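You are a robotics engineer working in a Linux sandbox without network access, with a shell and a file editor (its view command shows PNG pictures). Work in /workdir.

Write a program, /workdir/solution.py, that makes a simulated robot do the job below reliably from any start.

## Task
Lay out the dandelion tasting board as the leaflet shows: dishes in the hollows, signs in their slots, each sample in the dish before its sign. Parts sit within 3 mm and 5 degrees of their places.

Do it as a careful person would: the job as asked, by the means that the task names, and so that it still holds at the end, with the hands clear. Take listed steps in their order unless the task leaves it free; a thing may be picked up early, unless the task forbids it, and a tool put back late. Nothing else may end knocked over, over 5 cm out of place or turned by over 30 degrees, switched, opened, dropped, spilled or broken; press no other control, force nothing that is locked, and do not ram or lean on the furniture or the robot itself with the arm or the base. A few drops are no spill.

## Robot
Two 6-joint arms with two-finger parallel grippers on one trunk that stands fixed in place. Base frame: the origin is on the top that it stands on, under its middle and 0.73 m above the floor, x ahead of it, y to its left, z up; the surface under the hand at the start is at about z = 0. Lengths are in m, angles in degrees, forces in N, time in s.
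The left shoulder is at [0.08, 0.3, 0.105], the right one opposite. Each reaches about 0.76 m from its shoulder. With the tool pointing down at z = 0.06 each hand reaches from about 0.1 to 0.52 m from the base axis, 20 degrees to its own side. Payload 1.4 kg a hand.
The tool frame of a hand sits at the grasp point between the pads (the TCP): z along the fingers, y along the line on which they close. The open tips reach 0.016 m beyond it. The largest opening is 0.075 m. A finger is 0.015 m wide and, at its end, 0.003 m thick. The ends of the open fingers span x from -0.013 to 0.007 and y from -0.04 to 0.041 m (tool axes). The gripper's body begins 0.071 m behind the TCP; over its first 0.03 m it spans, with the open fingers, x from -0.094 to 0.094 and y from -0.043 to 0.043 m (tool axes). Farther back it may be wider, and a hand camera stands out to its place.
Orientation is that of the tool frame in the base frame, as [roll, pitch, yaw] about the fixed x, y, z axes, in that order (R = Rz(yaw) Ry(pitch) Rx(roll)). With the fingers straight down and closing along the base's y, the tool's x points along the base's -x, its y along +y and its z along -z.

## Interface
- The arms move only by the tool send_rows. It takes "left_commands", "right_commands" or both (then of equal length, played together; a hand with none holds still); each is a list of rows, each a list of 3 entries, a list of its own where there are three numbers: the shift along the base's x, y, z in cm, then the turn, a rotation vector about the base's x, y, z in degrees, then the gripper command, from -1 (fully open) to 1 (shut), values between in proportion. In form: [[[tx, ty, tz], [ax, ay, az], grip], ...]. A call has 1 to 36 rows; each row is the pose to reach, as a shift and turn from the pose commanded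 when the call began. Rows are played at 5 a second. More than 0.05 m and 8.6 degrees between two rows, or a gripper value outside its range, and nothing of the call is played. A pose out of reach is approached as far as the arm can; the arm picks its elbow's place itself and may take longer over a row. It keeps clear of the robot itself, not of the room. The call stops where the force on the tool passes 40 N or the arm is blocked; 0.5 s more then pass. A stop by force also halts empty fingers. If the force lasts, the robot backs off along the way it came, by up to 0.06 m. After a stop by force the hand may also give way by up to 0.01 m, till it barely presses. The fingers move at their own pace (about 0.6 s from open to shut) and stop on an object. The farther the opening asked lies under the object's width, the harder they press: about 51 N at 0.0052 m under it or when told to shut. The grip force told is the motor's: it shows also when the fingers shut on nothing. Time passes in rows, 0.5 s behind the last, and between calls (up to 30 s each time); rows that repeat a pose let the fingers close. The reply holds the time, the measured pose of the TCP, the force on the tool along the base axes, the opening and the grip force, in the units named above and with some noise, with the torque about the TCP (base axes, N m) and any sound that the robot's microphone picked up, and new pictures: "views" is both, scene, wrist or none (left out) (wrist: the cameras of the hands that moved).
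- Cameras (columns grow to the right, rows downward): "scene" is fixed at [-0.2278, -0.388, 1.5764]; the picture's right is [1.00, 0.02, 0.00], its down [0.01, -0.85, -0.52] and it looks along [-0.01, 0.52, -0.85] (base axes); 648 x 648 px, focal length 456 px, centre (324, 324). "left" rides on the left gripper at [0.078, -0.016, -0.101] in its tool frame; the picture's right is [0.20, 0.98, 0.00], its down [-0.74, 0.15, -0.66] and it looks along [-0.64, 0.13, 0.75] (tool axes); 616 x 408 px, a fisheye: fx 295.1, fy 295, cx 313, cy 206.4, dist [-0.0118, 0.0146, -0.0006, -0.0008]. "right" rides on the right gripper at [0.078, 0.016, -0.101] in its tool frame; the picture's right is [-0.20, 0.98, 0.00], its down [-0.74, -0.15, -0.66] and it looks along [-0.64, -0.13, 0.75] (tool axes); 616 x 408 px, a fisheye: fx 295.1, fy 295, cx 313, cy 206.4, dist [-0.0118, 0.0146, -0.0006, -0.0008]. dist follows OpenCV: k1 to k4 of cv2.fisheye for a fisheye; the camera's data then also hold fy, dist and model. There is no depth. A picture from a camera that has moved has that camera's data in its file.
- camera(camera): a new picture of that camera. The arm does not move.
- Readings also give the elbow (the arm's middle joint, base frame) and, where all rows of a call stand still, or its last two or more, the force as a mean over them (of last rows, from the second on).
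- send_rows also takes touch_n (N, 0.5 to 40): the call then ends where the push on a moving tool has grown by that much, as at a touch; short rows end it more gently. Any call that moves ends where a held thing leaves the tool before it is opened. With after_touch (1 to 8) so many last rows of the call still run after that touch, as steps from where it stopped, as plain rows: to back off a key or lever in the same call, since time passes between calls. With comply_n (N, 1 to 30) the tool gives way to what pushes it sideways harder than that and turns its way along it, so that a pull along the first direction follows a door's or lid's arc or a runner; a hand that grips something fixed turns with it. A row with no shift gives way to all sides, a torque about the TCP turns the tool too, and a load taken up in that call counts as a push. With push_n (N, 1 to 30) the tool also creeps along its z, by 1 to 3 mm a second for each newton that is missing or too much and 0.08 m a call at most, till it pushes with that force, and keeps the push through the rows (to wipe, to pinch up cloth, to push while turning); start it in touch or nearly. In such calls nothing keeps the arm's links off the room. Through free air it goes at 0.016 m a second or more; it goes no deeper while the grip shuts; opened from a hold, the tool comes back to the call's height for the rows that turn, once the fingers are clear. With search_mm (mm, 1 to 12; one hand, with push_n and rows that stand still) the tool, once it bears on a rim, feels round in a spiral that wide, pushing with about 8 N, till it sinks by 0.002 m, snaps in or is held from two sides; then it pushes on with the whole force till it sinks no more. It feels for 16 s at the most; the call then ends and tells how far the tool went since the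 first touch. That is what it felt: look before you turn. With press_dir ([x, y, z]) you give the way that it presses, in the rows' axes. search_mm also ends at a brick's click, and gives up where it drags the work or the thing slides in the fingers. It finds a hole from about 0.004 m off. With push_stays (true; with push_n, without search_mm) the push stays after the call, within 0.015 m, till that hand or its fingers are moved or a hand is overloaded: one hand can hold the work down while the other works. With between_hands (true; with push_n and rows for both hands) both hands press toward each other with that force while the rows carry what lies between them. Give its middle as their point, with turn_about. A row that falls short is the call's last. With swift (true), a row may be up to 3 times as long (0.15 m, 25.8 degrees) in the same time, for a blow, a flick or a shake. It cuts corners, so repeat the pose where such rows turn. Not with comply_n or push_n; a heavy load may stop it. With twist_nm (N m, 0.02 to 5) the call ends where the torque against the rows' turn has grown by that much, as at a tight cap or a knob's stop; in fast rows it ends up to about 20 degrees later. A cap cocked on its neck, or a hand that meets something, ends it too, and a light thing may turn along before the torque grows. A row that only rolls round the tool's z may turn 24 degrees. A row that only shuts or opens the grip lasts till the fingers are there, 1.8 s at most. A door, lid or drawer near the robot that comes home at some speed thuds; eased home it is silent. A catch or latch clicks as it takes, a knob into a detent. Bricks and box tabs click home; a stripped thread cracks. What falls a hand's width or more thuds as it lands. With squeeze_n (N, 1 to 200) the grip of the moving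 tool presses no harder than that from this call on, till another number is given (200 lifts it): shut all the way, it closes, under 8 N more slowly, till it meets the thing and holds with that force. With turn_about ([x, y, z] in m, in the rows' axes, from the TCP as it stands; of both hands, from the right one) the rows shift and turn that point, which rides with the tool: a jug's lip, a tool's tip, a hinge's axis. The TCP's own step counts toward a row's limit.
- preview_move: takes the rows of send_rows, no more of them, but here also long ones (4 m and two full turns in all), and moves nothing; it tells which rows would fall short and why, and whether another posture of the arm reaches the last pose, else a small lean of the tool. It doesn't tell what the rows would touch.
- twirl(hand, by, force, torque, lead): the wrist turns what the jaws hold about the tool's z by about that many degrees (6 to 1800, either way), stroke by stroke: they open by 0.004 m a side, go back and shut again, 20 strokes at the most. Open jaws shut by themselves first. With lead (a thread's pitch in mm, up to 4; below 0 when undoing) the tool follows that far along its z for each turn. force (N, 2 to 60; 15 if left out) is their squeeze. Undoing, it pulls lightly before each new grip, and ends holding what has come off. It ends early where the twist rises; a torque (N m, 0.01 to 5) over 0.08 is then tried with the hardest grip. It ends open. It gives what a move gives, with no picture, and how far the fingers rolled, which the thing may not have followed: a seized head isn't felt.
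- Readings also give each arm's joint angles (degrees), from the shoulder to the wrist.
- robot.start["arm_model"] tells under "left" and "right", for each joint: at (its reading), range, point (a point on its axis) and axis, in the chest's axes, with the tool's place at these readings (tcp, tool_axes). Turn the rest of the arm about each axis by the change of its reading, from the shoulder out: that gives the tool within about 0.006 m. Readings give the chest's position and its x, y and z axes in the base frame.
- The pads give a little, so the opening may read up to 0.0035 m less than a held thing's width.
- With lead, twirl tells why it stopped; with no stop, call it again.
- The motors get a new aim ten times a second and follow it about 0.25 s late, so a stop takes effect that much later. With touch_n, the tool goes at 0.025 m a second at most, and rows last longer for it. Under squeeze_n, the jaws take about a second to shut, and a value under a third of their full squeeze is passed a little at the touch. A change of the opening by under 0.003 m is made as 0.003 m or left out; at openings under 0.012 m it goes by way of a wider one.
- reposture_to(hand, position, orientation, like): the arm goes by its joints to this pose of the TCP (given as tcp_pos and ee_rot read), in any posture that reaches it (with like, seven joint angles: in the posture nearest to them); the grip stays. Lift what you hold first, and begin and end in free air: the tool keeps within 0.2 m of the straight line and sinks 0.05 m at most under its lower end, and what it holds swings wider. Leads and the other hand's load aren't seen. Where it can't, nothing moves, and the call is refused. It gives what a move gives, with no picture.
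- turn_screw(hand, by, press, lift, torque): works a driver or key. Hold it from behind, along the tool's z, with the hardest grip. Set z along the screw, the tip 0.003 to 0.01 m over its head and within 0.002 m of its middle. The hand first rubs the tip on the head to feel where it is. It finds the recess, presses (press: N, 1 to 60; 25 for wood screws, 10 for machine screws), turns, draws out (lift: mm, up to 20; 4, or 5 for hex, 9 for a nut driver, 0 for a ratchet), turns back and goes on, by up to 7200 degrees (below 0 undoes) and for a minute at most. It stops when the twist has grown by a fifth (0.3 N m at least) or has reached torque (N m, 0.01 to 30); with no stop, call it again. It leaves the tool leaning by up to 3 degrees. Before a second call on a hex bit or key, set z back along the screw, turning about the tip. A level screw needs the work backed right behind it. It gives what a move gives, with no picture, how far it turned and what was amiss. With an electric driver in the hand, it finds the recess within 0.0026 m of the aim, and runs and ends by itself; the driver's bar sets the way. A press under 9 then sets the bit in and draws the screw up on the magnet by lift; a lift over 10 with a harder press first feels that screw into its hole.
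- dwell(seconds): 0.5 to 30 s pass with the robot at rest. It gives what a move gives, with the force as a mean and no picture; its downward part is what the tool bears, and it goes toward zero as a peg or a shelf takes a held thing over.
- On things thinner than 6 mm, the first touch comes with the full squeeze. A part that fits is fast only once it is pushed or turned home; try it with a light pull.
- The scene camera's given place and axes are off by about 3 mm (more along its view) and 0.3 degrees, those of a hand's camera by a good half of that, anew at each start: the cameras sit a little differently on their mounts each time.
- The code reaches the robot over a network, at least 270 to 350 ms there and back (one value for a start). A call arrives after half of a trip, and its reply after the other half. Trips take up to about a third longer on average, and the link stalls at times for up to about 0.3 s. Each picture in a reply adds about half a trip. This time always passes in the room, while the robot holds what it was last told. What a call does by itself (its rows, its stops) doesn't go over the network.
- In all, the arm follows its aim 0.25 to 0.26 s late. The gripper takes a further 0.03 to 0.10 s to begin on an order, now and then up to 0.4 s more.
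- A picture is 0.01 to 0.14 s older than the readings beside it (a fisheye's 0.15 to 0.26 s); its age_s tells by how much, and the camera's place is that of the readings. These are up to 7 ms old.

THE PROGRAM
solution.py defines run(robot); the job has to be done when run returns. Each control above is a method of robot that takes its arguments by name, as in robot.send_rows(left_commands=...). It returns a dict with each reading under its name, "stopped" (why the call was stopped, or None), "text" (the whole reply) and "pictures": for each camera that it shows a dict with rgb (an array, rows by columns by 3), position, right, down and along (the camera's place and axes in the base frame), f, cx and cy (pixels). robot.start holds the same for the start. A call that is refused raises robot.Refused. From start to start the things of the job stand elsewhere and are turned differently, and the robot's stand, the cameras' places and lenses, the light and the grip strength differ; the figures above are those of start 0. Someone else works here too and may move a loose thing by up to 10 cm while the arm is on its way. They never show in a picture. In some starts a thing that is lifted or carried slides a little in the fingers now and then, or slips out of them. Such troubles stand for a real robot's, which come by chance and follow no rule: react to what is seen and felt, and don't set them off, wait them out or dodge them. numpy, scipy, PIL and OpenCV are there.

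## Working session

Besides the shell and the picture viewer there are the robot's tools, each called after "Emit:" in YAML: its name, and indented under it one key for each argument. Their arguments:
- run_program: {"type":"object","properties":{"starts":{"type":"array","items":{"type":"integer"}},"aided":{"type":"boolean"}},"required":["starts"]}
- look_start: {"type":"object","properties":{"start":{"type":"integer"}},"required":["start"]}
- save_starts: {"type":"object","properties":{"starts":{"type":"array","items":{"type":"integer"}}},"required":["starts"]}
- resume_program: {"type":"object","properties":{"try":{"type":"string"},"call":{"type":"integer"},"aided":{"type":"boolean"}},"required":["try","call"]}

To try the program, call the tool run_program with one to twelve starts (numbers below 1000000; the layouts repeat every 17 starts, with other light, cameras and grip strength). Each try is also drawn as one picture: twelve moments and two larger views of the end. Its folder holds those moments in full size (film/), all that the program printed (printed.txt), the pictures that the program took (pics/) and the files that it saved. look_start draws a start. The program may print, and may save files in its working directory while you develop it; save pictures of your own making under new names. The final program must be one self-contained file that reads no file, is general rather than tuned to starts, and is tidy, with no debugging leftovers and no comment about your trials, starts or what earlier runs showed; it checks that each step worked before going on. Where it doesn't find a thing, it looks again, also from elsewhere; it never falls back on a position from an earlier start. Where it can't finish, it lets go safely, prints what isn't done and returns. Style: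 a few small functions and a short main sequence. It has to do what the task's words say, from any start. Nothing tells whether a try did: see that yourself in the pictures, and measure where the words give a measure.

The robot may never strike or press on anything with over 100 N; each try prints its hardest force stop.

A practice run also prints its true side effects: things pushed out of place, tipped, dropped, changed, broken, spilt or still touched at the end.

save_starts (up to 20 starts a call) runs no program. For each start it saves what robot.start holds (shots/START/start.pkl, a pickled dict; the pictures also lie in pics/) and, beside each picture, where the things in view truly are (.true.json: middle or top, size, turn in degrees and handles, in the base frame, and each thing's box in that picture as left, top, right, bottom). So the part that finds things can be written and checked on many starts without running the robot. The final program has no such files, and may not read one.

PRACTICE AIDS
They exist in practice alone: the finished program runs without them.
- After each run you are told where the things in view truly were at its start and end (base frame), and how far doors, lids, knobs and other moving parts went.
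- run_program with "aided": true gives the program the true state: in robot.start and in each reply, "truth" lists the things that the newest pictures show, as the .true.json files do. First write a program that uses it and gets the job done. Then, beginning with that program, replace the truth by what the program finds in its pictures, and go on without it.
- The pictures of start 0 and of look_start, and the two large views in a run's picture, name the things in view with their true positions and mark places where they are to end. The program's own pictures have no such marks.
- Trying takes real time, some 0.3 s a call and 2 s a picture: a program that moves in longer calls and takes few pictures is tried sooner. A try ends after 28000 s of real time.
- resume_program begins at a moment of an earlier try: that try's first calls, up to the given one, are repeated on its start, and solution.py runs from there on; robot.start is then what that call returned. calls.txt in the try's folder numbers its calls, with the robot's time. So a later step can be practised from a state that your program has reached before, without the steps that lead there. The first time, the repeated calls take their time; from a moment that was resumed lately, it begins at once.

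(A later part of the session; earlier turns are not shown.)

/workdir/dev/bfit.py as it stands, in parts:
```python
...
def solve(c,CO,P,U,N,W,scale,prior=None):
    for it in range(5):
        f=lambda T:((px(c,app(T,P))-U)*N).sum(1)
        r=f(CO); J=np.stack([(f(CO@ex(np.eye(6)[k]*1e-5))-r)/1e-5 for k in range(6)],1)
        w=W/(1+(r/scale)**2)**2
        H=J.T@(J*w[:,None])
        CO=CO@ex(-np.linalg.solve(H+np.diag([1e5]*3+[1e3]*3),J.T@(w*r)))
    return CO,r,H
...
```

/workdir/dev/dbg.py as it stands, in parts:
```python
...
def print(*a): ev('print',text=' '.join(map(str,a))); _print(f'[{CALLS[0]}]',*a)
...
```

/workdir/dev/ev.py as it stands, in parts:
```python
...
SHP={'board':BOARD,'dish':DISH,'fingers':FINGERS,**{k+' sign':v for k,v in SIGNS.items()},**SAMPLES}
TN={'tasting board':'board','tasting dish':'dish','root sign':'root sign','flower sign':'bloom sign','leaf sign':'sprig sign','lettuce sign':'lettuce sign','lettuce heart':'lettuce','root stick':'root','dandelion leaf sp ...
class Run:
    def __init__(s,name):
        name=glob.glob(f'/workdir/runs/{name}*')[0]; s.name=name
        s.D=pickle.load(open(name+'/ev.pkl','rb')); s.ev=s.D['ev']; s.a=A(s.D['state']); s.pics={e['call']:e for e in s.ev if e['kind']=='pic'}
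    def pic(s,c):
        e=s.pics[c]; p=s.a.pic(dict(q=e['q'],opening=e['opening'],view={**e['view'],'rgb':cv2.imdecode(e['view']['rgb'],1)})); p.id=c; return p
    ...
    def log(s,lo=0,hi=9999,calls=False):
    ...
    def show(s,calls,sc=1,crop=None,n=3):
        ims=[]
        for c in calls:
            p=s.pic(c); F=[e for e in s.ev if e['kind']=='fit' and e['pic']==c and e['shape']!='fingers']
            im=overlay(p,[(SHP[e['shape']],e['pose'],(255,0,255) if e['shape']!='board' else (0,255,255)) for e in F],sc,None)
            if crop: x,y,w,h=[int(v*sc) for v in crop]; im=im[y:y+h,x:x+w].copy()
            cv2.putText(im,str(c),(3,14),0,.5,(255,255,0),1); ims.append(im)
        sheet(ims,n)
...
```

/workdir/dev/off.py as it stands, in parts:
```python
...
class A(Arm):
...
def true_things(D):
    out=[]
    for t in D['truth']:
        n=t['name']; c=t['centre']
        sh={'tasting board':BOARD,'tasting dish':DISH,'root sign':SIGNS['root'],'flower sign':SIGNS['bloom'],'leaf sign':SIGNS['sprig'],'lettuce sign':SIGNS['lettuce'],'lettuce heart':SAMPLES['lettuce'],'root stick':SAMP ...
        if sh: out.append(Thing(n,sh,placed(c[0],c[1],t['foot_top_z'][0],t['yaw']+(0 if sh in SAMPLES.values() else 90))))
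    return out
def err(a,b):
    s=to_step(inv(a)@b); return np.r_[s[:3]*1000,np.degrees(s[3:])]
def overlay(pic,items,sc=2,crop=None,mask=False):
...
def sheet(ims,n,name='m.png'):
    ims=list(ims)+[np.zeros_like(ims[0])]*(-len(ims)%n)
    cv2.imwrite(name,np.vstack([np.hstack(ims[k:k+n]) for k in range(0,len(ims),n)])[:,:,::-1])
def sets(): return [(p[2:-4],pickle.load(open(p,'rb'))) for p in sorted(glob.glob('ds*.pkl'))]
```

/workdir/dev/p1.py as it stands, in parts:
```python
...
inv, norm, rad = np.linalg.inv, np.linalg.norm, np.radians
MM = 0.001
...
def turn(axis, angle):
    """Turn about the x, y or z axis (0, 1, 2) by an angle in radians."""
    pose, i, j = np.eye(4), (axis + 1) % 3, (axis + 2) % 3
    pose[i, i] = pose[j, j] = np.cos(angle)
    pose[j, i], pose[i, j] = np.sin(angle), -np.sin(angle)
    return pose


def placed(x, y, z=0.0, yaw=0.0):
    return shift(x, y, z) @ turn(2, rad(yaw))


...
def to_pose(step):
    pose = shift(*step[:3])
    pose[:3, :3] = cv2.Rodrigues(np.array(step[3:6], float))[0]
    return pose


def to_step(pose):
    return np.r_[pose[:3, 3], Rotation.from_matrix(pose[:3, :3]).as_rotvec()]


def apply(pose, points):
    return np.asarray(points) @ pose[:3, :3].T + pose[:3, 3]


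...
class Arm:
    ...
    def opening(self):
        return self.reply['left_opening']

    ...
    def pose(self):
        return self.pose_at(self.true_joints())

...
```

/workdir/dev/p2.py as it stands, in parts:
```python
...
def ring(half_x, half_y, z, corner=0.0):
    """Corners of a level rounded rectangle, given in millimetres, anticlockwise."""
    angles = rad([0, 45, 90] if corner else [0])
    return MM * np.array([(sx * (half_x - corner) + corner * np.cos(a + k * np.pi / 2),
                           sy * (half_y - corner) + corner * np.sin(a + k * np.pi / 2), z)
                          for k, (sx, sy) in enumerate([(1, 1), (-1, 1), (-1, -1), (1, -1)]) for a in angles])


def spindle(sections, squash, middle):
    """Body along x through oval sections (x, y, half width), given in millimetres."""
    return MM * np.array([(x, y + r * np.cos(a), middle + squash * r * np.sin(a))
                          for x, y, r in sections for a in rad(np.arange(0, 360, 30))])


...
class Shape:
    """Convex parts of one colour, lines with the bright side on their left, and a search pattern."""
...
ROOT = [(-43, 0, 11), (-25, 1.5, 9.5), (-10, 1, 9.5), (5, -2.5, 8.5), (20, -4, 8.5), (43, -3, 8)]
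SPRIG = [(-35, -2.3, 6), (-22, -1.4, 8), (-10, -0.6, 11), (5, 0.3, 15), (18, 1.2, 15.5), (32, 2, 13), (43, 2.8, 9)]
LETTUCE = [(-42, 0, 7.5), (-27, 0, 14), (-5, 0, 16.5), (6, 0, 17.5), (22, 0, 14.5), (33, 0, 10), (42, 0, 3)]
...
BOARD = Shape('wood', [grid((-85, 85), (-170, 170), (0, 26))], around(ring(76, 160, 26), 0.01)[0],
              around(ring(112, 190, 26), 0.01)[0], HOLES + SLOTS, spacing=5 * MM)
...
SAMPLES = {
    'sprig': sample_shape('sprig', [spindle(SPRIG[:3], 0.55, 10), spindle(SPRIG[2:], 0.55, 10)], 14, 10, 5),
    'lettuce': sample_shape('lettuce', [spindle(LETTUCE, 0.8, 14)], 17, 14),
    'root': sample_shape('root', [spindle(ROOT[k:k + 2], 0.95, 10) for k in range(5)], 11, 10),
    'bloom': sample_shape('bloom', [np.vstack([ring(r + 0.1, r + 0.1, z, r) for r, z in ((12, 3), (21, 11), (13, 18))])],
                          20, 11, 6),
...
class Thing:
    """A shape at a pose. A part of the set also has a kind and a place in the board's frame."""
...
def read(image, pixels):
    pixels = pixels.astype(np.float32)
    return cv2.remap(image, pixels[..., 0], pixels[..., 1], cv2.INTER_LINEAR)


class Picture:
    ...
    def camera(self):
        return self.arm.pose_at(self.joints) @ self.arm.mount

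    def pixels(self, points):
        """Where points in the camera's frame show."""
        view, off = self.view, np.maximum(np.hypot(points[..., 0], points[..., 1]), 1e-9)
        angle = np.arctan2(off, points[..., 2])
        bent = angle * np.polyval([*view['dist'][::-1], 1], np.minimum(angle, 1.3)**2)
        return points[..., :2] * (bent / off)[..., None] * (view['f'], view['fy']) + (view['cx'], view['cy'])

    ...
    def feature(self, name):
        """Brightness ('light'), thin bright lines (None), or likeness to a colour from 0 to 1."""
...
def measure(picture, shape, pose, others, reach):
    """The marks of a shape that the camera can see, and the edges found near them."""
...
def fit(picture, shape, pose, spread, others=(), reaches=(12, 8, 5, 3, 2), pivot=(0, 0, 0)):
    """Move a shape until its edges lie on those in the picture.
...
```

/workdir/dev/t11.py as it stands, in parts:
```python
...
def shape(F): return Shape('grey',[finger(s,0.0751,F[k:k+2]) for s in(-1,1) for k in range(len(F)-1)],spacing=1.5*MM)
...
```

```bash
cd /workdir/dev; sed -i "s#name=glob.glob(f'/workdir/runs/{name}\*')\[0\]#name=sorted(glob.glob(f'/workdir/runs/{name}*'),key=len)[0]#" ev.py; cat ../runs/011_start1/pics/996_left.json ../runs/011_start1/pics/999_left.json 2>/dev/null | head -c 700; ls ../runs/011_start15/pics | head -8; python3 - <<'E'
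exec(open('ev.py').read().split("if __name__")[0])
for n in ('011_start0','011_start1','011_start3','011_start15'):
    R=Run(n); print(n,[(e['call'],e['name'][:3]) for e in R.ev if e['kind']=='lay'],'grips',[e['call'] for e in R.ev if e['kind']=='call' and e['who'][-3:-1]==['pick','grip']])
    if n=='011_start0': print(sorted(R.pics)[:5]); R.log(200,232)
    if n=='011_start1': R.log(1284,1372)
E
```

```text
{"position": [0.1083, 0.3669, 0.2221], "right": [-0.8834, 0.4687, -0.0092], "down": [0.3214, 0.62, 0.7157], "along": [0.3412, 0.6292, -0.6983], "f": 295.1, "cx": 313.0, "cy": 206.4, "fy": 295.0, "dist": [-0.0118, 0.0146, -0.0006, -0.0008], "model": "fisheye", "age_s": 0.165}000_left.json
000_left.png
000_right.json
000_right.png
000_scene.json
000_scene.png
003_left.json
003_left.png
011_start0 [(34, 'dis'), (90, 'dis'), (144, 'dis'), (208, 'dis'), (315, 'let'), (373, 'roo'), (435, 'blo'), (499, 'spr'), (565, 'spr'), (786, 'let')] grips [47, 109, 171, 272, 338, 388, 456, 526, 582, 636, 717, 783, 801]
[2, 4, 6, 8, 10]
202   reach 8 [2.26 0.81 0.73] goal [356.36 340.16  45.43] tilt 20
203   fit refit_held dish s0.72 n142 moved [-0.  -0.1 -0.1 -0.   0.2 -0.2] err [ 5.95  1.61 -2.74] -1.0 tilt 1/0.5
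204    call 7 put/let_go/grip [357.8 339.3  41.8] F [0.4, 0.0, 0.3] op 0.0567 0.1 
208 LAY dish
212   fit pick dish s0.91 n213 moved [ 1.  -2.4  0.4 -0.1  0.1 -0.2] err [-1.08 -1.33  0.42] -0.3 tilt 0/0.5
220   reach 8 [-0.71 -0.33  1.21] goal [460.09 554.47  59.17] tilt 10
221   fit pick dish s0.09 n20 moved [ 7.9  2.4  0.9 -0.  -0.2  0.9] err [-40.54 -29.04   1.35] 4.7 tilt 0/0.7
221 PRINT the dish is no longer where it was
222    call 7 lay/let_go/grip [464.6 552.9  57.8] F [-0.1, 0.4, 0.7] op 0.0748 0.0 
011_start1 [(34, 'dis'), (92, 'dis'), (160, 'dis'), (234, 'dis'), (372, 'roo'), (438, 'let'), (499, 'spr'), (565, 'blo'), (635, 'spr'), (783, 'let'), (1063, 'roo'), (1284, 'blo')] grips [51, 113, 187, 259, 325, 403, 457, 524, 588, 650, 716, 804, 1121, 1151, 1181, 1209, 1281, 1303, 1367, 1437, 1499, 1553]
1284 PRINT not done: root
1284 LAY bloom
1288   fit pick bloom s0.98 n64 moved [ 1.3  0.2  0.1  0.  -0.1 -1.1] err [ 0.27 -4.44  0.21] 58.9 tilt 0/0.1
1296   reach 8 [ 0.07 -0.1  -0.65] goal [240.25 116.58  52.21] tilt 0
1297   fit pick bloom s0.97 n63 moved [-0.2  0.7  0.2  0.   0.  -0.8] err [ 0.7  -3.89  0.37] 58.1 tilt 0/0.2
1299   reach 2 [ 0.74  0.11 -0.18] goal [240.68 117.12  20.37] tilt 0
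1300   fit pick bloom s1.00 n65 moved [ 0.9  0.4  0.1  0.1  0.  -2.1] err [ 1.49 -4.41  0.46] 56.0 tilt 0/0.2
1302   reach 2 [-0.83 -0.54  0.13] goal [241.45 116.59  20.46] tilt 0
1303    call 7 lay/pick/grip [235.7 101.9  20.6] F [-0.5, -0.6, -0.1] op 0.0371 5.1 
1306   fit refit_held bloom s0.93 n38 moved [ 0.4 -1.2 -0.2 -0.1  0.9 -0. ] err [ 0.29 -4.16  0.31] 56.7 tilt 1/1.1
1309   fit refit_held bloom s0.85 n34 moved [ 0.5 -0.9 -0.  -0.1  0.7 -0.1] err [-0.13 -3.47 -0.95] 56.3 tilt 1/0.9
1309   fit sight_board board s0.91 n117 moved [ 5.7  1.4  0.6 -0.1 -0.  -3.8] err [ 0.72 -0.36  0.61] -0.3 tilt 0/0.1
1315   reach 6 [ 0.22  0.13 -0.11] goal [415.56 272.22  75.52] tilt 2
1316   fit refit_held bloom s0.88 n35 moved [ 0.   0.3  0.2  0.1 -0.7 -0.1] err [ 0.07 -3.04 -0.79] 56.8 tilt 2/0.9
1316   fit sight_board board s0.87 n81 moved [ 5.6  1.8  0.4 -0.1 -0.  -3.7] err [0.6  0.03 0.44] -0.2 tilt 0/0.1
1318   reach 2 [-0.19 -0.07 -0.38] goal [415.2  272.38  67.21] tilt 1
1319   fit refit_held bloom s0.82 n33 moved [ 0.1 -0.2  0.1 -0.  -1.3 -0.1] err [-0.86 -1.85 -0.28] 56.5 tilt 2/1.3
1319   fit sight_board board s0.82 n84 moved [ 5.6  2.3  0.2 -0.1  0.  -3.7] err [0.58 0.53 0.19] -0.2 tilt 0/0.1
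1325   reach 6 [-0.28 -0.04 -0.13] goal [415.44 272.51  65.89] tilt 0
1326   fit refit_held bloom s0.90 n36 moved [-0.4  0.1 -0.2  0.  -0.1 -0.1] err [-0.75 -2.99 -0.56] 55.6 tilt 1/0.2
1326   fit sight_board board s0.83 n86 moved [ 5.5  1.1  0.3 -0.  -0.  -3.9] err [ 0.55 -0.72  0.31] -0.4 tilt 0/0.0
1334   reach 8 [ 1.01 -0.3   0.76] goal [415.13 270.85  43.11] tilt 1
1335   fit refit_held bloom s0.96 n22 moved [-0.7  0.4 -0.2  0.1  0.5 -0.1] err [-0.35 -3.04 -2.65] 57.6 tilt 7/0.5
1336    call 7 put/let_go/grip [416.2 264.7  42.6] F [0.2, 0.7, 1.9] op 0.0421 0.1 
1342   fit pick bloom s1.00 n48 moved [ 0.2 -1.7  0.2  0.  -0.   0.2] err [ 0.22 -1.95 -1.14] 77.8 tilt 0/0.1
1348   reach 6 [-0.17  0.22 -0.01] goal [412.21 271.04  74.86] tilt 0
1349   fit pick bloom s1.00 n49 moved [ 0.8  0.6  0.2 -0.   0.   0.9] err [ 0.94 -2.64 -0.89] 78.7 tilt 0/0.1
1357   reach 8 [0.12 0.91 1.72] goal [412.94 270.34  43.11] tilt 0
1358   fit pick bloom s0.96 n48 moved [ 1.5  0.4  0.1 -0.   0.1  1.2] err [ 1.69 -4.04 -0.79] 80.0 tilt 0/0.1
1366   reach 8 [-1.04  1.28  0.75] goal [413.69 268.94  43.21] tilt 0
1367    call 7 lay/pick/grip [409.7 264.1  42.6] F [-1.6, 2.6, 5.1] op 0.037 4.7 
1370   fit refit_held bloom s1.00 n43 moved [ 1.   0.1  0.5 -0.  -2.6 -0.1] err [ 1.26 -3.32  0.2 ] 73.8 tilt 1/4.4
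011_start3 [(34, 'dis'), (93, 'dis'), (167, 'dis'), (227, 'dis'), (343, 'let'), (411, 'roo'), (455, 'blo'), (511, 'spr'), (567, 'spr'), (729, 'let'), (990, 'roo')] grips [58, 124, 186, 256, 310, 368, 426, 480, 532, 586, 746, 1021, 1055]
011_start15 [(34, 'dis'), (87, 'dis'), (205, 'dis'), (329, 'dis'), (453, 'let'), (523, 'roo'), (577, 'blo'), (639, 'spr'), (707, 'spr')] grips [48, 108, 158, 232, 286, 360, 418, 482, 540, 598, 660, 726]
```

```bash
cd /workdir/dev; python3 - <<'E'
exec(open('ev.py').read().split("if __name__")[0])
R=Run('011_start1')
F=[(e['pic'],e['shape']) for e in R.ev if e['kind']=='fit' and e['who'] in('pick','refit_held') and e['shape'] in('root','lettuce')]; print(F)
R.show([1300,1306,1326,1358]+[c for c,s in F if s=='lettuce'][2:4]+[c for c,s in F if s=='root'][1:3],sc=2.2,crop=(215,45,200,220),n=4)
E
```

```text
[(787, 'lettuce'), (796, 'lettuce'), (799, 'lettuce'), (807, 'lettuce'), (810, 'lettuce'), (819, 'lettuce'), (828, 'lettuce'), (837, 'lettuce'), (846, 'lettuce'), (1094, 'root'), (1103, 'root'), (1112, 'root'), (1128, 'root'), (1133, 'root'), (1142, 'root'), (1158, 'root'), (1163, 'root'), (1172, 'root'), (1188, 'root'), (1193, 'root'), (1200, 'root'), (1212, 'root'), (1215, 'root'), (1224, 'root'), (1233, 'root'), (1242, 'root'), (1251, 'root'), (1258, 'root'), (1263, 'root'), (1272, 'root')]
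```

View /workdir/dev/m.png

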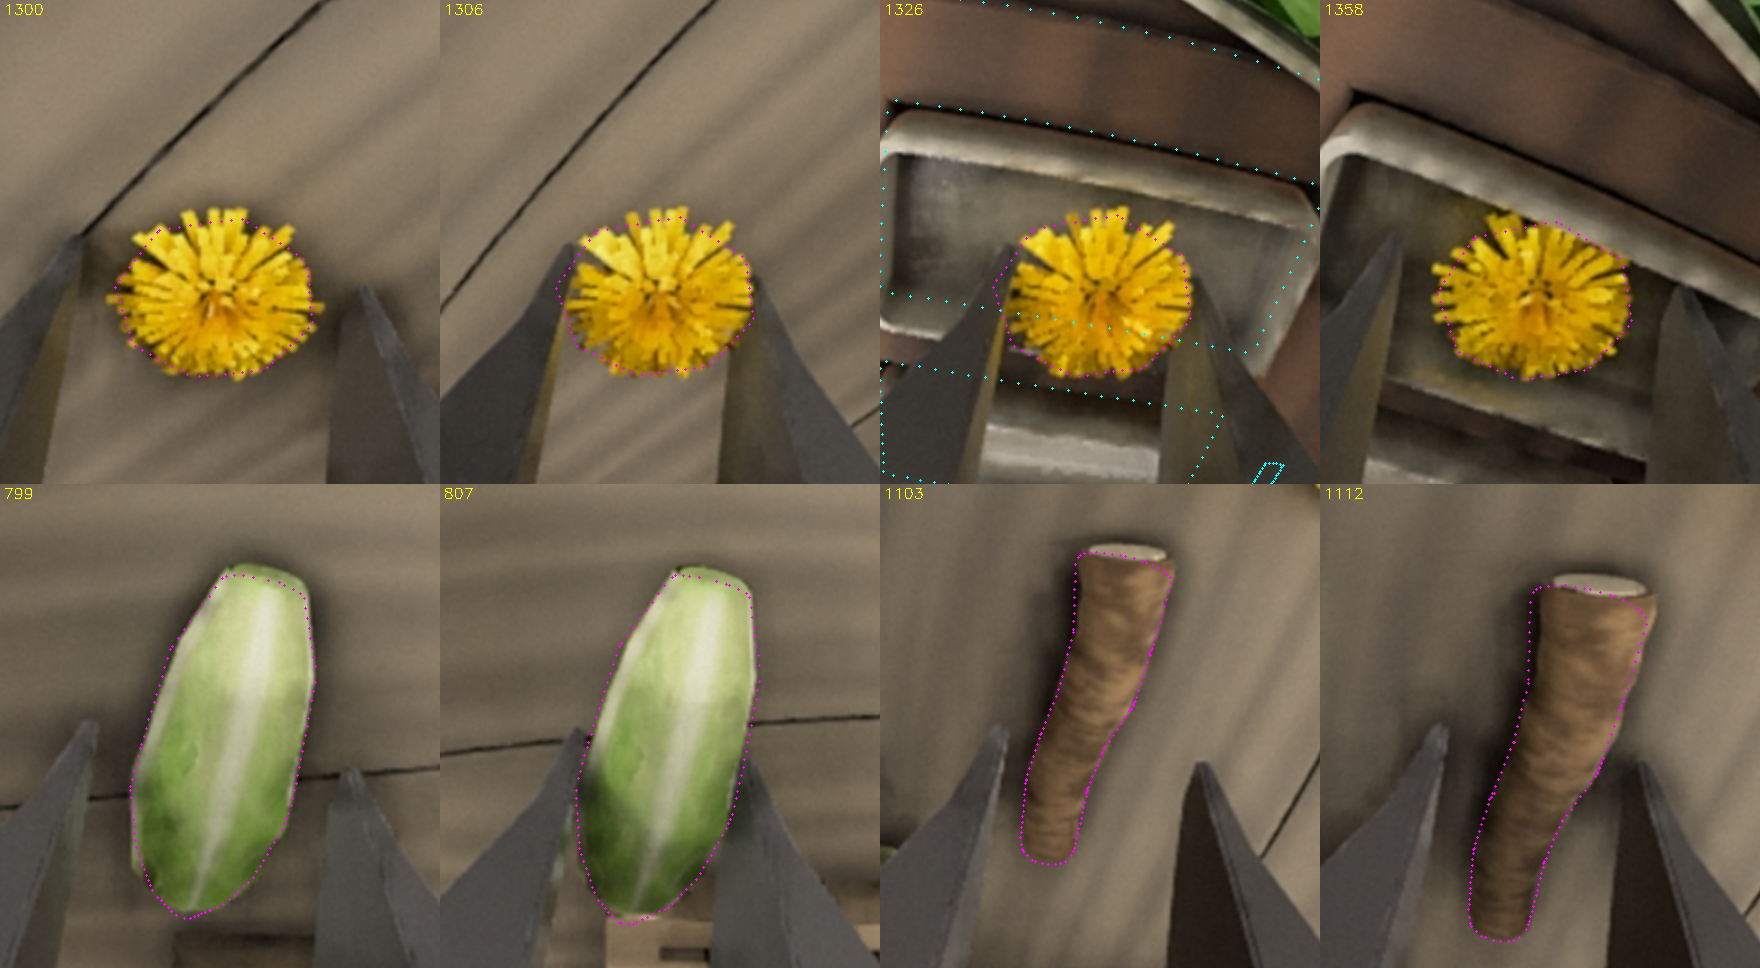

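```bash
cd /workdir/dev; cat > obs.py <<'E'
# collect sample sightings: (scene, tag, picture data, world correction, true pose, others)
exec(open('ev.py').read().split("if __name__")[0])
O=collections.defaultdict(list)
def tpose(t): return placed(*t['centre'][:2],t['foot_top_z'][0],t['yaw']+(0 if TN[t['name']] in SAMPLES else 90))
def add(scene,tag,p,W,truth):
    Ts=[Thing(TN[t['name']],SHP[TN[t['name']]],inv(W)@tpose(t)) for t in truth if t['name'] in TN]
    for t,th in zip([t for t in truth if t['name'] in TN],Ts):
        if th.name not in SAMPLES or t['tilt']>1 or not(t['foot_top_z'][0]<.001 or .023<t['foot_top_z'][0]<.025): continue
        loc=apply(inv(p.camera())@th.pose,th.shape.corners)
        if norm(loc.mean(0))>.24 or read(p.free,p.pixels(loc)[None]).mean()<.6: continue
        O[th.name].append(dict(scene=(scene,tuple(t['centre']),t['yaw']),tag=tag,view=p.view,q=p.joints,opening=p.arm.opening(),cal=dict(first=p.arm.first_joints,mount=p.arm.given_mount,errors=p.arm.errors),pose=th.pose,others=[(o.name,o.pose) for o in Ts if o is not th]))
for name,D in sets():
    a=A(D); P=[a.pic(s) for s in D['shots']]; B=[t for t in true_things(D) if t.shape is BOARD][0].pose
    F=[fit(p,BOARD,B,(15,15,6,2,2,3),(),(18,12,8,5,3,2)) for p in P]; F=[f for f in F if f.support>.8 and f.count>300]
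    s=np.median([to_step(inv(B)@f.pose) for f in F],0); W=B@inv(B@placed(s[0],s[1],0,np.degrees(s[5])))
    for sh in D['shots']: add('ds'+name,'far',a.pic(sh),W,D['truth'])
for n in sys.argv[1:]:
    R=Run(n); st=[e for e in R.ev if e['kind']=='lay'][0]['state']; B=[tpose(t) for c in R.pics for t in R.pics[c]['truth'] if t['name']=='tasting board'][0]; W0=B@inv(st['board'])
    want={e['pic'] for e in R.ev if e['kind']=='fit' and e['shape'] in SAMPLES and e['who'] not in ('refit_held',)}
    for c in sorted(want):
        p=R.pic(c); tr=R.pics[c]['truth']; W=W0; tag='near' if c>40 else 'far'
        b=[tpose(t) for t in tr if t['name']=='tasting board']
        if b and c>40 and norm((p.camera()-b[0])[:2,3])<.22:
            f=fit(p,BOARD,inv(W0)@b[0],(4,4,1,.3,.3,1),[Thing(0,SHP[TN[t['name']]],inv(W0)@tpose(t)) for t in tr if t['name'] in TN and t['name']!='tasting board'],(8,5,3,2))
            if f.support>.8 and f.count>80: W=b[0]@inv(f.pose); tag='board'
        add(n,tag,p,W,tr)
for k,v in O.items(): print(k,collections.Counter(o['tag'] for o in v),len({o['scene'] for o in v}))
pickle.dump(O,open('sobs.pkl','wb'))
E
python3 obs.py 011_start0 011_start1 011_start3 011_start15; ls -la sobs.pkl
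```

```text
root Counter({'near': 37, 'far': 26, 'board': 11}) 20
bloom Counter({'near': 29, 'far': 17, 'board': 12}) 17
lettuce Counter({'far': 14, 'near': 12}) 13
sprig Counter({'far': 24, 'near': 21, 'board': 15}) 20
-rw-r--r-- 1 agent agent 121102850 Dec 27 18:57 sobs.pkl
```

```bash
cd /workdir/dev; cat > shp.py <<'E'
exec(open('ev.py').read().split("if __name__")[0])
O=pickle.load(open('sobs.pkl','rb'))
def spin(S,sq): return MM*np.array([(x,y+r*np.cos(a),z+sq*r*np.sin(a)) for x,y,z,r in S for a in rad(np.arange(0,360,30))])
def four(S,z): return np.array([(x,y,z,r) for x,y,r in S],float)
M={'sprig':(np.r_[four(SPRIG,10).ravel(),.55],lambda v:[spin(v[:-1].reshape(-1,4)[s],v[-1]) for s in (slice(0,3),slice(2,None))]),
   'lettuce':(np.r_[four(LETTUCE,14).ravel(),.8],lambda v:[spin(v[:-1].reshape(-1,4),v[-1])]),
   'root':(np.r_[four(ROOT,10).ravel(),.95],lambda v:[spin(v[:-1].reshape(-1,4)[k:k+2],v[-1]) for k in range(5)]),
   'bloom':(np.array([12,3,21,11,13,18.]),lambda v:[np.vstack([ring(r+.1,r+.1,z,r) for r,z in v.reshape(-1,2)])])}
def load(k):
    out=[]
    for o in O[k]:
        p=A(o['cal']).pic(o); oth=[Thing(n,SHP[n],T) for n,T in o['others']]; p.feature(k); out.append((o,p,oth))
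    return out
def evaluate(k,sh,obs,label):
    E=collections.defaultdict(list)
    for o,p,oth in obs:
        f=fit(p,sh,o['pose'],(6,6,.5,.5,.5,6),oth)
        if f.support>.5: E[o['tag']].append(np.r_[err(o['pose'],f.pose)[[0,1,2,5]],f.support,(apply(inv(p.camera()@inv(p.arm.mount)@turn(1,np.pi)),f.pose[:3,3])-apply(inv(p.camera()@inv(p.arm.mount)@turn(1,np.pi)),o['pose'][:3,3]))[:2]*1000])
    for t,v in E.items(): print(' ',label,t,len(v),'mean',np.mean(v,0),'sd',np.std(v,0))
for k in sys.argv[1:]:
    v0,build=M[k]; v=v0.copy(); obs=load(k); rag=SAMPLES[k].ragged; print(k); evaluate(k,SAMPLES[k],obs,'old')
    sig=np.full(len(v),2.); 
    if k!='bloom': sig[-1]=.1; sig[4:-5:4]=1.5
    for it in range(4):
        sh=Shape(k,build(v),ragged=rag); V=np.vstack(build(v)); dV=[(np.vstack(build(v+1e-3*np.eye(len(v))[i]))-V)/1e-3 for i in range(len(v))]
        ed=[]; n0=0
        for part in sh.parts:
            ed+=[(n0+s[i],n0+s[(i+1)%3]) for s in part.simplices for i in range(3)]; n0+=len(part.points)
        ed=np.array(ed); a,d=V[ed[:,0]],V[ed[:,1]]-V[ed[:,0]]
        scenes=sorted({o['scene'] for o,_,_ in obs}); cnt=collections.Counter(o['scene'] for o,_,_ in obs); N=len(v)+3*len(scenes)+4*len(obs); H=np.zeros((N,N)); g=np.zeros(N); rs=[]
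        for j,(o,p,oth) in enumerate(obs):
            f=fit(p,sh,o['pose'],(6,6,.5,.5,.5,6),oth)
            if f.support<.5: continue
            pts,pix,nrm,w=measure(p,sh,f.pose,oth,max(rag,4)); t=np.clip(np.einsum('mei,ei->me',pts[:,None]-a,d)/np.sum(d*d,1),0,1); e=norm(pts[:,None]-a-t[...,None]*d,axis=2).argmin(1); t=t[np.arange(len(e)),e][:,None]
            C=inv(p.camera()); res=lambda T,P:np.sum((p.pixels(apply(C@T,P))-pix)*nrm,1); r=res(f.pose,pts); rs.append(r[w>0])
            Js=np.array([(res(f.pose,pts+1e-2*((1-t)*D[ed[e,0]]+t*D[ed[e,1]]))-r)/1e-2 for D in dV]).T
            un=[np.eye(6)[i]*(1e-3 if i<3 else rad(1)) for i in (0,1,5,2)]; Jp=np.array([(res(f.pose@to_pose(.01*u),pts)-r)/.01 for u in un]).T
            r0=r-Jp@err(o['pose'],f.pose)[[0,1,5,2]]; s=len(v)+3*scenes.index(o['scene']); q=len(v)+3*len(scenes)+4*j
            idx=np.r_[np.arange(len(v)),s:s+3,q:q+4]; J=np.c_[Js,Jp[:,:3],Jp]; ww=w/(1+(r/(1.2*rag))**2)/rag**2/max(1,cnt[o['scene']]/3)
            H[np.ix_(idx,idx)]+=J.T@(J*ww[:,None]); g[idx]+=J.T@(ww*r0)
        tagof={o['scene']:o['tag'] for o,_,_ in obs}
        pr=np.r_[sig,np.ravel([[.7,.7,.7] if tagof[s]=='board' else [1.5,1.5,.8] for s in scenes]),np.ravel([[1.5,1.5,.5,.8] if o['tag']=='far' else [.7,.7,.3,.5] for o,_,_ in obs])]
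        H+=np.diag(pr**-2.); g[:len(v)]+=(v-v0)/sig**2
        v=v-np.linalg.solve(H,g)[:len(v)]; print('  it',it,'mad px %.2f'%np.median(np.abs(np.concatenate(rs))))
    print(np.round(v,1).tolist(),round(v[-1],2)); sh=Shape(k,build(v),ragged=rag); print('  box',sh.low*1000,sh.high*1000); evaluate(k,sh,obs,'new')
E
(timeout 550 python3 shp.py sprig bloom > a.txt 2>&1 &  timeout 550 python3 shp.py lettuce root > b.txt 2>&1; wait); cat a.txt b.txt
```

```text
sprig
  old far 24 mean [ 0.9  -0.88 -0.05 -1.46  0.77 -0.67 -0.45] sd [1.29 0.69 0.01 0.63 0.05 1.24 1.24]
  old near 21 mean [ 2.52 -0.06 -0.09 -2.43  0.71 -1.32 -0.38] sd [2.43 0.76 0.06 2.04 0.08 3.22 0.77]
  old board 15 mean [ 0.1  -1.35 -0.09 -1.17  0.71 -1.5  -0.58] sd [2.99 0.6  0.02 1.5  0.07 2.68 1.14]
  it 0 mad px 1.26
  it 1 mad px 0.91
  it 2 mad px 0.87
  it 3 mad px 0.88
[-31.2, -0.0, 8.1, 1.7, -21.0, -0.6, 7.1, 6.8, -10.4, -1.1, 8.3, 9.6, 6.8, -0.9, 9.0, 14.7, 19.4, 0.3, 9.3, 14.6, 34.1, 0.9, 6.9, 12.6, 40.7, 2.8, 9.0, 6.4, 0.6] 0.6
  box [-31.22 -15.54  -0.63] [40.68 14.87 18.  ]
  new far 24 mean [ 1.25  0.14  0.01 -0.08  0.96  0.15 -0.79] sd [1.06 0.63 0.02 1.06 0.04 1.16 1.04]
  new near 21 mean [ 1.39  0.69 -0.01 -0.43  0.91 -1.01 -0.17] sd [1.98 0.81 0.06 0.85 0.07 2.21 1.02]
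  new board 15 mean [ 0.32 -0.37 -0.01  0.2   0.93 -0.75 -0.15] sd [1.86 0.41 0.03 0.68 0.05 1.69 0.64]
bloom
  old far 17 mean [ 1.19  1.15  0.02 -0.48  0.98  2.03 -0.07] sd [1.89 0.99 0.01 0.53 0.02 1.01 1.41]
  old near 29 mean [ 1.79  0.92  0.02 -0.19  0.85  1.41  0.06] sd [1.81 2.93 0.02 0.5  0.12 2.95 2.28]
  old board 12 mean [ 0.86  1.94  0.03 -0.33  0.94  2.05 -0.65] sd [0.5  0.7  0.01 0.73 0.03 0.71 0.37]
  it 0 mad px 1.17
  it 1 mad px 1.10
  it 2 mad px 1.15
  it 3 mad px 1.14
[11.9, 3.1, 21.0, 14.5, 13.0, 18.0] 18.0
  box [-21.08 -21.08   3.06] [21.08 21.08 18.  ]
  new far 17 mean [ 0.61  0.29  0.01 -0.26  0.98  0.73 -0.34] sd [0.98 0.96 0.01 0.47 0.02 0.88 0.95]
  new near 29 mean [ 1.37  1.11  0.01  0.07  0.84  0.25 -0.7 ] sd [0.93 1.46 0.01 0.72 0.14 2.14 0.98]
  new board 12 mean [ 1.12 -0.22 -0.   -0.31  0.96 -0.19 -1.04] sd [0.36 0.68 0.02 0.86 0.03 0.8  0.34]
lettuce
  old far 14 mean [ 1.63 -0.89  0.02 -0.54  0.82  1.7   0.36] sd [1.57 1.23 0.05 1.07 0.07 1.54 1.41]
  old near 12 mean [ 2.37 -1.68 -0.05  0.86  0.78  2.73 -1.49] sd [1.88 1.2  0.07 0.86 0.05 1.39 1.33]
  it 0 mad px 0.77
  it 1 mad px 0.32
  it 2 mad px 0.30
  it 3 mad px 0.29
[-40.9, -0.9, 10.2, 7.5, -26.3, -1.0, 13.7, 13.1, -4.7, -1.2, 14.9, 16.2, 5.1, -0.9, 16.0, 17.3, 23.0, -0.5, 15.2, 15.0, 31.3, -0.8, 14.2, 12.8, 42.6, 0.2, 11.2, 4.8, 0.9] 0.93
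  box [-40.9  -18.2   -0.28] [42.63 16.39 32.21]
  new far 14 mean [ 0.03  0.37  0.01 -0.07  0.99  0.03  0.16] sd [1.31 1.14 0.12 0.48 0.02 1.44 1.02]
  new near 12 mean [ 0.64 -0.86 -0.12  0.08  0.99  0.92 -0.95] sd [1.61 1.18 0.17 0.23 0.02 1.19 1.41]
root
  old far 26 mean [-0.97  1.14 -0.05  0.3   0.89 -0.62 -0.78] sd [1.15 0.6  0.05 0.56 0.06 1.29 1.13]
  old near 37 mean [-0.81 -0.33 -0.14  0.11  0.77  0.99 -0.33] sd [2.17 0.95 0.1  0.62 0.09 1.66 1.58]
  old board 11 mean [-1.07  0.02 -0.11 -0.73  0.78  1.   -0.42] sd [0.84 0.71 0.03 0.78 0.08 0.81 0.71]
  it 0 mad px 0.67
  it 1 mad px 0.46
  it 2 mad px 0.45
  it 3 mad px 0.45
[-43.2, 1.1, 13.4, 10.0, -25.3, 1.9, 10.6, 9.4, -10.8, 0.8, 10.7, 9.2, 4.1, -1.8, 10.2, 8.6, 19.5, -4.1, 9.8, 8.2, 42.3, -3.2, 9.5, 7.3, 0.9] 0.89
  box [-43.23 -12.32   2.36] [42.34 11.29 22.23]
  new far 26 mean [-0.1   1.05  0.07  0.07  0.91 -0.6  -0.09] sd [1.1  0.59 0.08 0.43 0.05 1.14 0.99]
  new near 37 mean [-0.5  -0.42 -0.05  0.37  0.89  0.71 -0.37] sd [1.35 0.87 0.1  0.37 0.07 1.04 1.14]
  new board 11 mean [ 0.82 -0.34 -0.05  0.78  0.85 -0.47  0.69] sd [0.83 0.66 0.02 0.39 0.07 0.62 0.9 ]
```

```bash
cd /workdir/dev; python3 - <<'E'
def sub(f,a,b):
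    s=open(f).read(); assert a in s,(f,a); open(f,'w').write(s.replace(a,b))
s=open('p2.py').read(); i=s.index('ROOT = '); j=s.index('HOLES = ')
s=s[:i]+'''ROOT = [(-43, 1, 13.4, 10), (-25, 1.9, 10.6, 9.4), (-11, 0.8, 10.7, 9.2), (4, -1.8, 10.2, 8.6), (19.5, -4.1, 9.8, 8.2),
        (42.3, -3.2, 9.5, 7.3)]
SPRIG = [(-31, 0, 8, 2), (-21, -0.6, 7, 6.8), (-10.4, -1.1, 8.3, 9.6), (6.8, -0.9, 9, 14.7), (19.4, 0.3, 9.3, 14.6),
         (34, 0.9, 7, 12.6), (40.7, 2.8, 9, 6.4)]
LETTUCE = [(-41, -0.9, 10.2, 7.5), (-26.3, -1, 13.7, 13.1), (-4.7, -1.2, 14.9, 16.2), (5, -0.9, 16, 17.3),
           (23, -0.5, 15.2, 15), (31.3, -0.8, 14.2, 12.8), (42.6, 0.2, 11.2, 4.8)]
'''+s[j:]; open('p2.py','w').write(s)
sub('p2.py','''def spindle(sections, squash, middle):
    """Body along x through oval sections (x, y, half width), given in millimetres."""
    return MM * np.array([(x, y + r * np.cos(a), middle + squash * r * np.sin(a))
                          for x, y, r in sections''','''def spindle(sections, squash):
    """Body along x through oval sections (x, y, z, half width), given in millimetres."""
    return MM * np.array([(x, y + r * np.cos(a), z + squash * r * np.sin(a))
                          for x, y, z, r in sections''')
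sub('p2.py','[spindle(SPRIG[:3], 0.55, 10), spindle(SPRIG[2:], 0.55, 10)]','[spindle(SPRIG[:3], 0.6), spindle(SPRIG[2:], 0.6)]')
sub('p2.py','spindle(LETTUCE, 0.8, 14)','spindle(LETTUCE, 0.93)'); sub('p2.py','0.95, 10) for k','0.89) for k'); sub('p2.py','(21, 11)','(21, 14.5)')
E
cat > t16.py <<'E'
exec(open('shp.py').read().split("M={")[0])
k=sys.argv[1]; ims=[]; seen=collections.Counter()
for o in O[k]:
    if o['tag']=='far': continue
    seen[o['scene']]+=1
    if seen[o['scene']]>3: continue
    p=A(o['cal']).pic(o); oth=[Thing(n,SHP[n],T) for n,T in o['others']]; f=fit(p,SAMPLES[k],o['pose'],(6,6,.5,.5,.5,6),oth)
    im=overlay(p,[(SAMPLES[k],f.pose,(255,0,255))],2.5,(260,430)); cv2.putText(im,'%s %.1f %.1f'%(o['tag'],*err(o['pose'],f.pose)[:2]),(3,14),0,.5,(255,255,0),1); ims.append(im)
print(len(ims)); sheet(ims[:14] if len(ims)<15 else [ims[int(i)] for i in np.linspace(0,len(ims)-1,14)],7)
E
python3 t16.py sprig
```

```text
29
```

View /workdir/dev/m.png

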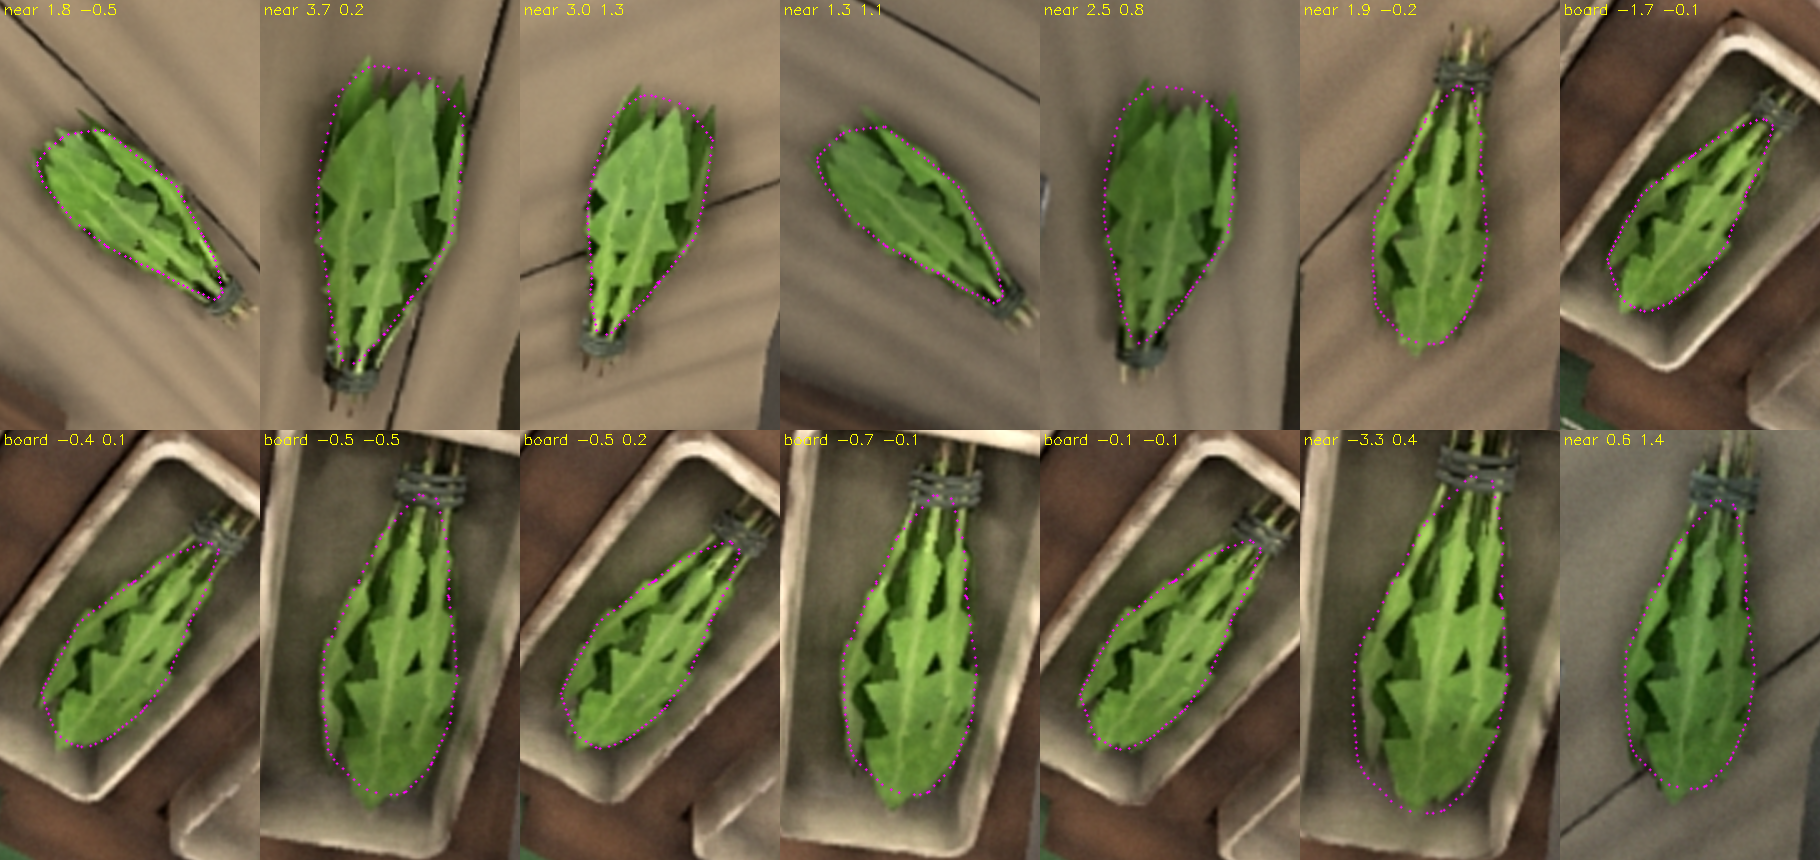

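```bash
cd /workdir/dev; cat > t17.py <<'E'
exec(open('shp.py').read().split("for k in sys.argv")[0].replace("M={","M=0 and {"))
obs=load('sprig'); parts=[spindle(SPRIG[:3],0.6),spindle(SPRIG[2:],0.6)]
evaluate('sprig',Shape('sprig',parts,ragged=5),obs,'plain')
for hx,hy,z,x in ((3,6.5,12,-33),(3,6,10,-33),(2.5,6,14,-32.5)):
    evaluate('sprig',Shape('sprig',parts,lines=[(ring(hx,hy,z)[::-1]+(x*MM,0,0),1*MM)],ragged=5),obs,str((hx,hy,z,x)))
E
python3 t17.py
```

```text
  plain far 24 mean [ 1.15  0.16  0.01 -0.12  0.95  0.2  -0.75] sd [1.1  0.63 0.02 1.06 0.05 1.12 1.05]
  plain near 21 mean [ 1.2   0.69 -0.01 -0.47  0.9  -1.   -0.24] sd [1.96 0.78 0.05 0.91 0.08 2.09 0.97]
  plain board 15 mean [ 0.18 -0.4  -0.01  0.32  0.92 -0.87 -0.19] sd [1.82 0.36 0.03 0.68 0.06 1.58 0.58]
  (3, 6.5, 12, -33) far 24 mean [ 1.67 -0.04  0.    0.59  0.92 -0.41 -1.03] sd [1.22 0.57 0.03 1.43 0.04 1.55 0.97]
  (3, 6.5, 12, -33) near 21 mean [ 1.13  0.59 -0.01  0.01  0.88 -1.5  -0.16] sd [2.05 0.87 0.05 1.25 0.07 1.82 1.  ]
  (3, 6.5, 12, -33) board 15 mean [ 0.23 -0.3  -0.01  0.03  0.85 -0.91 -0.12] sd [1.8  0.41 0.03 0.49 0.04 1.56 0.51]
  (3, 6, 10, -33) far 24 mean [ 1.41  0.01  0.01  0.38  0.92 -0.26 -0.87] sd [1.17 0.63 0.03 1.19 0.05 1.39 0.99]
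  (3, 6, 10, -33) near 21 mean [ 0.64  0.58 -0.01 -0.04  0.88 -0.86 -0.16] sd [1.83 0.8  0.05 1.07 0.06 1.78 0.89]
  (3, 6, 10, -33) board 15 mean [ 0.21 -0.38 -0.01  0.27  0.86 -0.73 -0.17] sd [1.48 0.36 0.03 0.57 0.05 1.28 0.55]
  (2.5, 6, 14, -32.5) far 24 mean [ 1.6  -0.04  0.    0.51  0.9  -0.34 -1.01] sd [1.38 0.56 0.03 1.45 0.04 1.54 1.13]
  (2.5, 6, 14, -32.5) near 21 mean [ 1.11  0.6  -0.02 -0.06  0.88 -1.84 -0.24] sd [2.5  0.84 0.05 1.28 0.06 2.08 0.89]
  (2.5, 6, 14, -32.5) board 15 mean [ 0.37 -0.34 -0.01  0.18  0.87 -0.86 -0.2 ] sd [2.08 0.35 0.03 0.6  0.03 1.93 0.43]
```

```bash
cd /workdir/dev; cat > t18.py <<'E'
exec(open('shp.py').read().split("for k in sys.argv")[0].replace("M={","M=0 and {"))
obs=load('sprig'); parts=[spindle(SPRIG[:3],0.6),spindle(SPRIG[2:],0.6)]
S=[Shape('sprig',parts,ragged=5),Shape('sprig',parts,lines=[(ring(3,6,9)[::-1]+(-33*MM,0,0),.7*MM)],ragged=4)]
for o,p,oth in obs:
    if o['tag']=='far': continue
    print(o['scene'][0][9:],o['scene'][1:],o['tag'],'eye',(apply(inv(o['pose']),p.camera()[:3,3])*1000).round(0),*[err(o['pose'],fit(p,s,o['pose'],(6,6,.5,.5,.5,6),oth).pose)[[0,1,5]].round(1) for s in S])
E
python3 t18.py
```

```text
0 ((0.228, 0.43, 0.01), -89.0) near eye [ 73. -70. 215.] [ 1.8 -0.5  0.1] [ 2.2 -0.9  1.8]
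0 ((0.228, 0.43, 0.01), -89.0) board eye [ 77.   9. 179.] [ 3.3 -0.9 -0.4] [ 3.4 -0.9 -0.6]
0 ((0.228, 0.43, 0.01), -89.0) near eye [ 81.  13. 151.] [ 3.7  0.2 -0.8] [ 1.8 -0.  -0.3]
0 ((0.228, 0.43, 0.01), -89.0) near eye [ 83.  12. 119.] [ 1.4  0.5 -1.8] [ 1.4  0.1 -0.4]
0 ((0.214, 0.416, 0.01), 142.0) near eye [ 12. 101. 214.] [ 1.2  2.7 -0.7] [ 1.3  2.6 -0. ]
0 ((0.214, 0.416, 0.01), 142.0) near eye [ 99.  24. 181.] [ 3.   1.3 -0.5] [ 6.6  1.4 -0.5]
0 ((0.214, 0.416, 0.01), 142.0) near eye [107.  15. 151.] [ 3.7  1.2 -0.9] [-0.2  0.6  0.6]
0 ((0.214, 0.416, 0.01), 142.0) near eye [108.  13. 120.] [ 2.5  0.8 -1.1] [ 0.4  0.6 -0.5]
1 ((0.263, 0.37, 0.01), -108.0) near eye [ 72. -65. 211.] [1.3 1.1 0.2] [1.1 0.6 1.8]
1 ((0.263, 0.37, 0.01), -108.0) board eye [110.  20. 178.] [ 4.5 -0.5 -0.5] [ 3.9 -0.6 -0.3]
1 ((0.263, 0.37, 0.01), -108.0) near eye [107.  14. 152.] [ 2.5  0.8 -0.8] [-0.6  0.4 -0.1]
1 ((0.263, 0.37, 0.01), -108.0) near eye [108.  12. 119.] [ 1.6  0.9 -1.4] [-1.7  0.6 -0.3]
3 ((0.177, 0.386, 0.01), -57.0) near eye [ 20. -96. 214.] [-0.1  0.5  0.2] [1.5 0.4 1.5]
3 ((0.177, 0.386, 0.01), -57.0) near eye [-75. -14. 180.] [ 1.9 -0.2 -0.2] [ 2.  -0.2 -0.1]
3 ((0.177, 0.386, 0.01), -57.0) near eye [-73.  -8. 151.] [ 2.2 -0.1  0.2] [ 1.6 -0.   0.1]
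3 ((0.177, 0.386, 0.01), -57.0) near eye [-72. -11. 120.] [3.  0.8 1.5] [0.4 1.3 0.6]
3 ((0.342, 0.406, 0.034), -4.0) board eye [-91. -52. 195.] [-1.7 -0.1  0.4] [-1.3 -0.4  1.9]
3 ((0.342, 0.406, 0.034), -4.0) board eye [-94. -19. 182.] [-3.2 -0.6  0.5] [-1.4 -0.4 -0.2]
3 ((0.342, 0.406, 0.034), -4.0) board eye [-73. -15. 150.] [-1.2 -0.3  1.4] [-1.  -0.1  0.3]
3 ((0.342, 0.413, 0.034), -3.0) board eye [-83. -54. 182.] [-0.4  0.1  0.5] [-0.7  0.1  0.6]
3 ((0.342, 0.413, 0.034), -3.0) board eye [-73. -14. 170.] [ 0.4 -1.   0.8] [ 0.6 -0.8 -0.4]
3 ((0.342, 0.413, 0.034), -3.0) board eye [-71. -14. 150.] [-0.5 -0.5  1.1] [ 0.3 -0.7  1. ]
3 ((0.342, 0.412, 0.034), -3.0) near eye [-69. -13. 128.] [-2.5 -0.4 -0.8] [-2.6 -0.4 -1.6]
3 ((0.342, 0.411, 0.034), -3.0) board eye [-81. -53. 182.] [-0.5  0.2  0.4] [-0.7  0.2  0.7]
3 ((0.342, 0.411, 0.034), -3.0) board eye [-70. -15. 170.] [ 1.2 -0.4  0.4] [-5.5 -1.2  3.7]
3 ((0.342, 0.411, 0.034), -3.0) board eye [-73. -12. 150.] [-0.7 -0.1  1.2] [-0.2  0.2 -0.5]
3 ((0.342, 0.41, 0.034), -3.0) near eye [-70. -11. 128.] [-3.1 -0.4 -1.9] [-1.5 -0.5 -2.4]
3 ((0.342, 0.41, 0.034), -3.0) board eye [-79. -54. 181.] [-0.1 -0.1 -0. ] [-0.4 -0.6  1.4]
3 ((0.342, 0.41, 0.034), -3.0) board eye [-71. -12. 170.] [ 0.5 -0.9 -0.2] [ 0.3 -0.8 -0.5]
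3 ((0.342, 0.41, 0.034), -3.0) board eye [-72. -13. 150.] [-0.1 -0.5  0.3] [-0.3 -0.4 -0.1]
3 ((0.342, 0.409, 0.034), -3.0) near eye [-70. -10. 128.] [-3.3  0.4 -2.1] [-3.7  0.5 -2.6]
3 ((0.342, 0.411, 0.034), -3.0) board eye [-63.   7. 188.] [ 1.3 -0.4 -1.2] [ 1.2 -0.6 -0.2]
15 ((0.19, 0.424, 0.01), -52.0) near eye [ 28. -95. 210.] [1.3 0.5 1.1] [0.3 0.2 2.3]
15 ((0.19, 0.424, 0.01), -52.0) near eye [-74. -14. 175.] [ 0.5  0.8 -0.2] [-0.3  0.7 -0.2]
15 ((0.19, 0.424, 0.01), -52.0) near eye [-76. -11. 153.] [ 0.6  1.4 -0.4] [ 1.2  1.4 -0.8]
15 ((0.19, 0.424, 0.01), -52.0) near eye [-74. -10. 121.] [1.9 2.  0.4] [1.5 2.  0.6]
```

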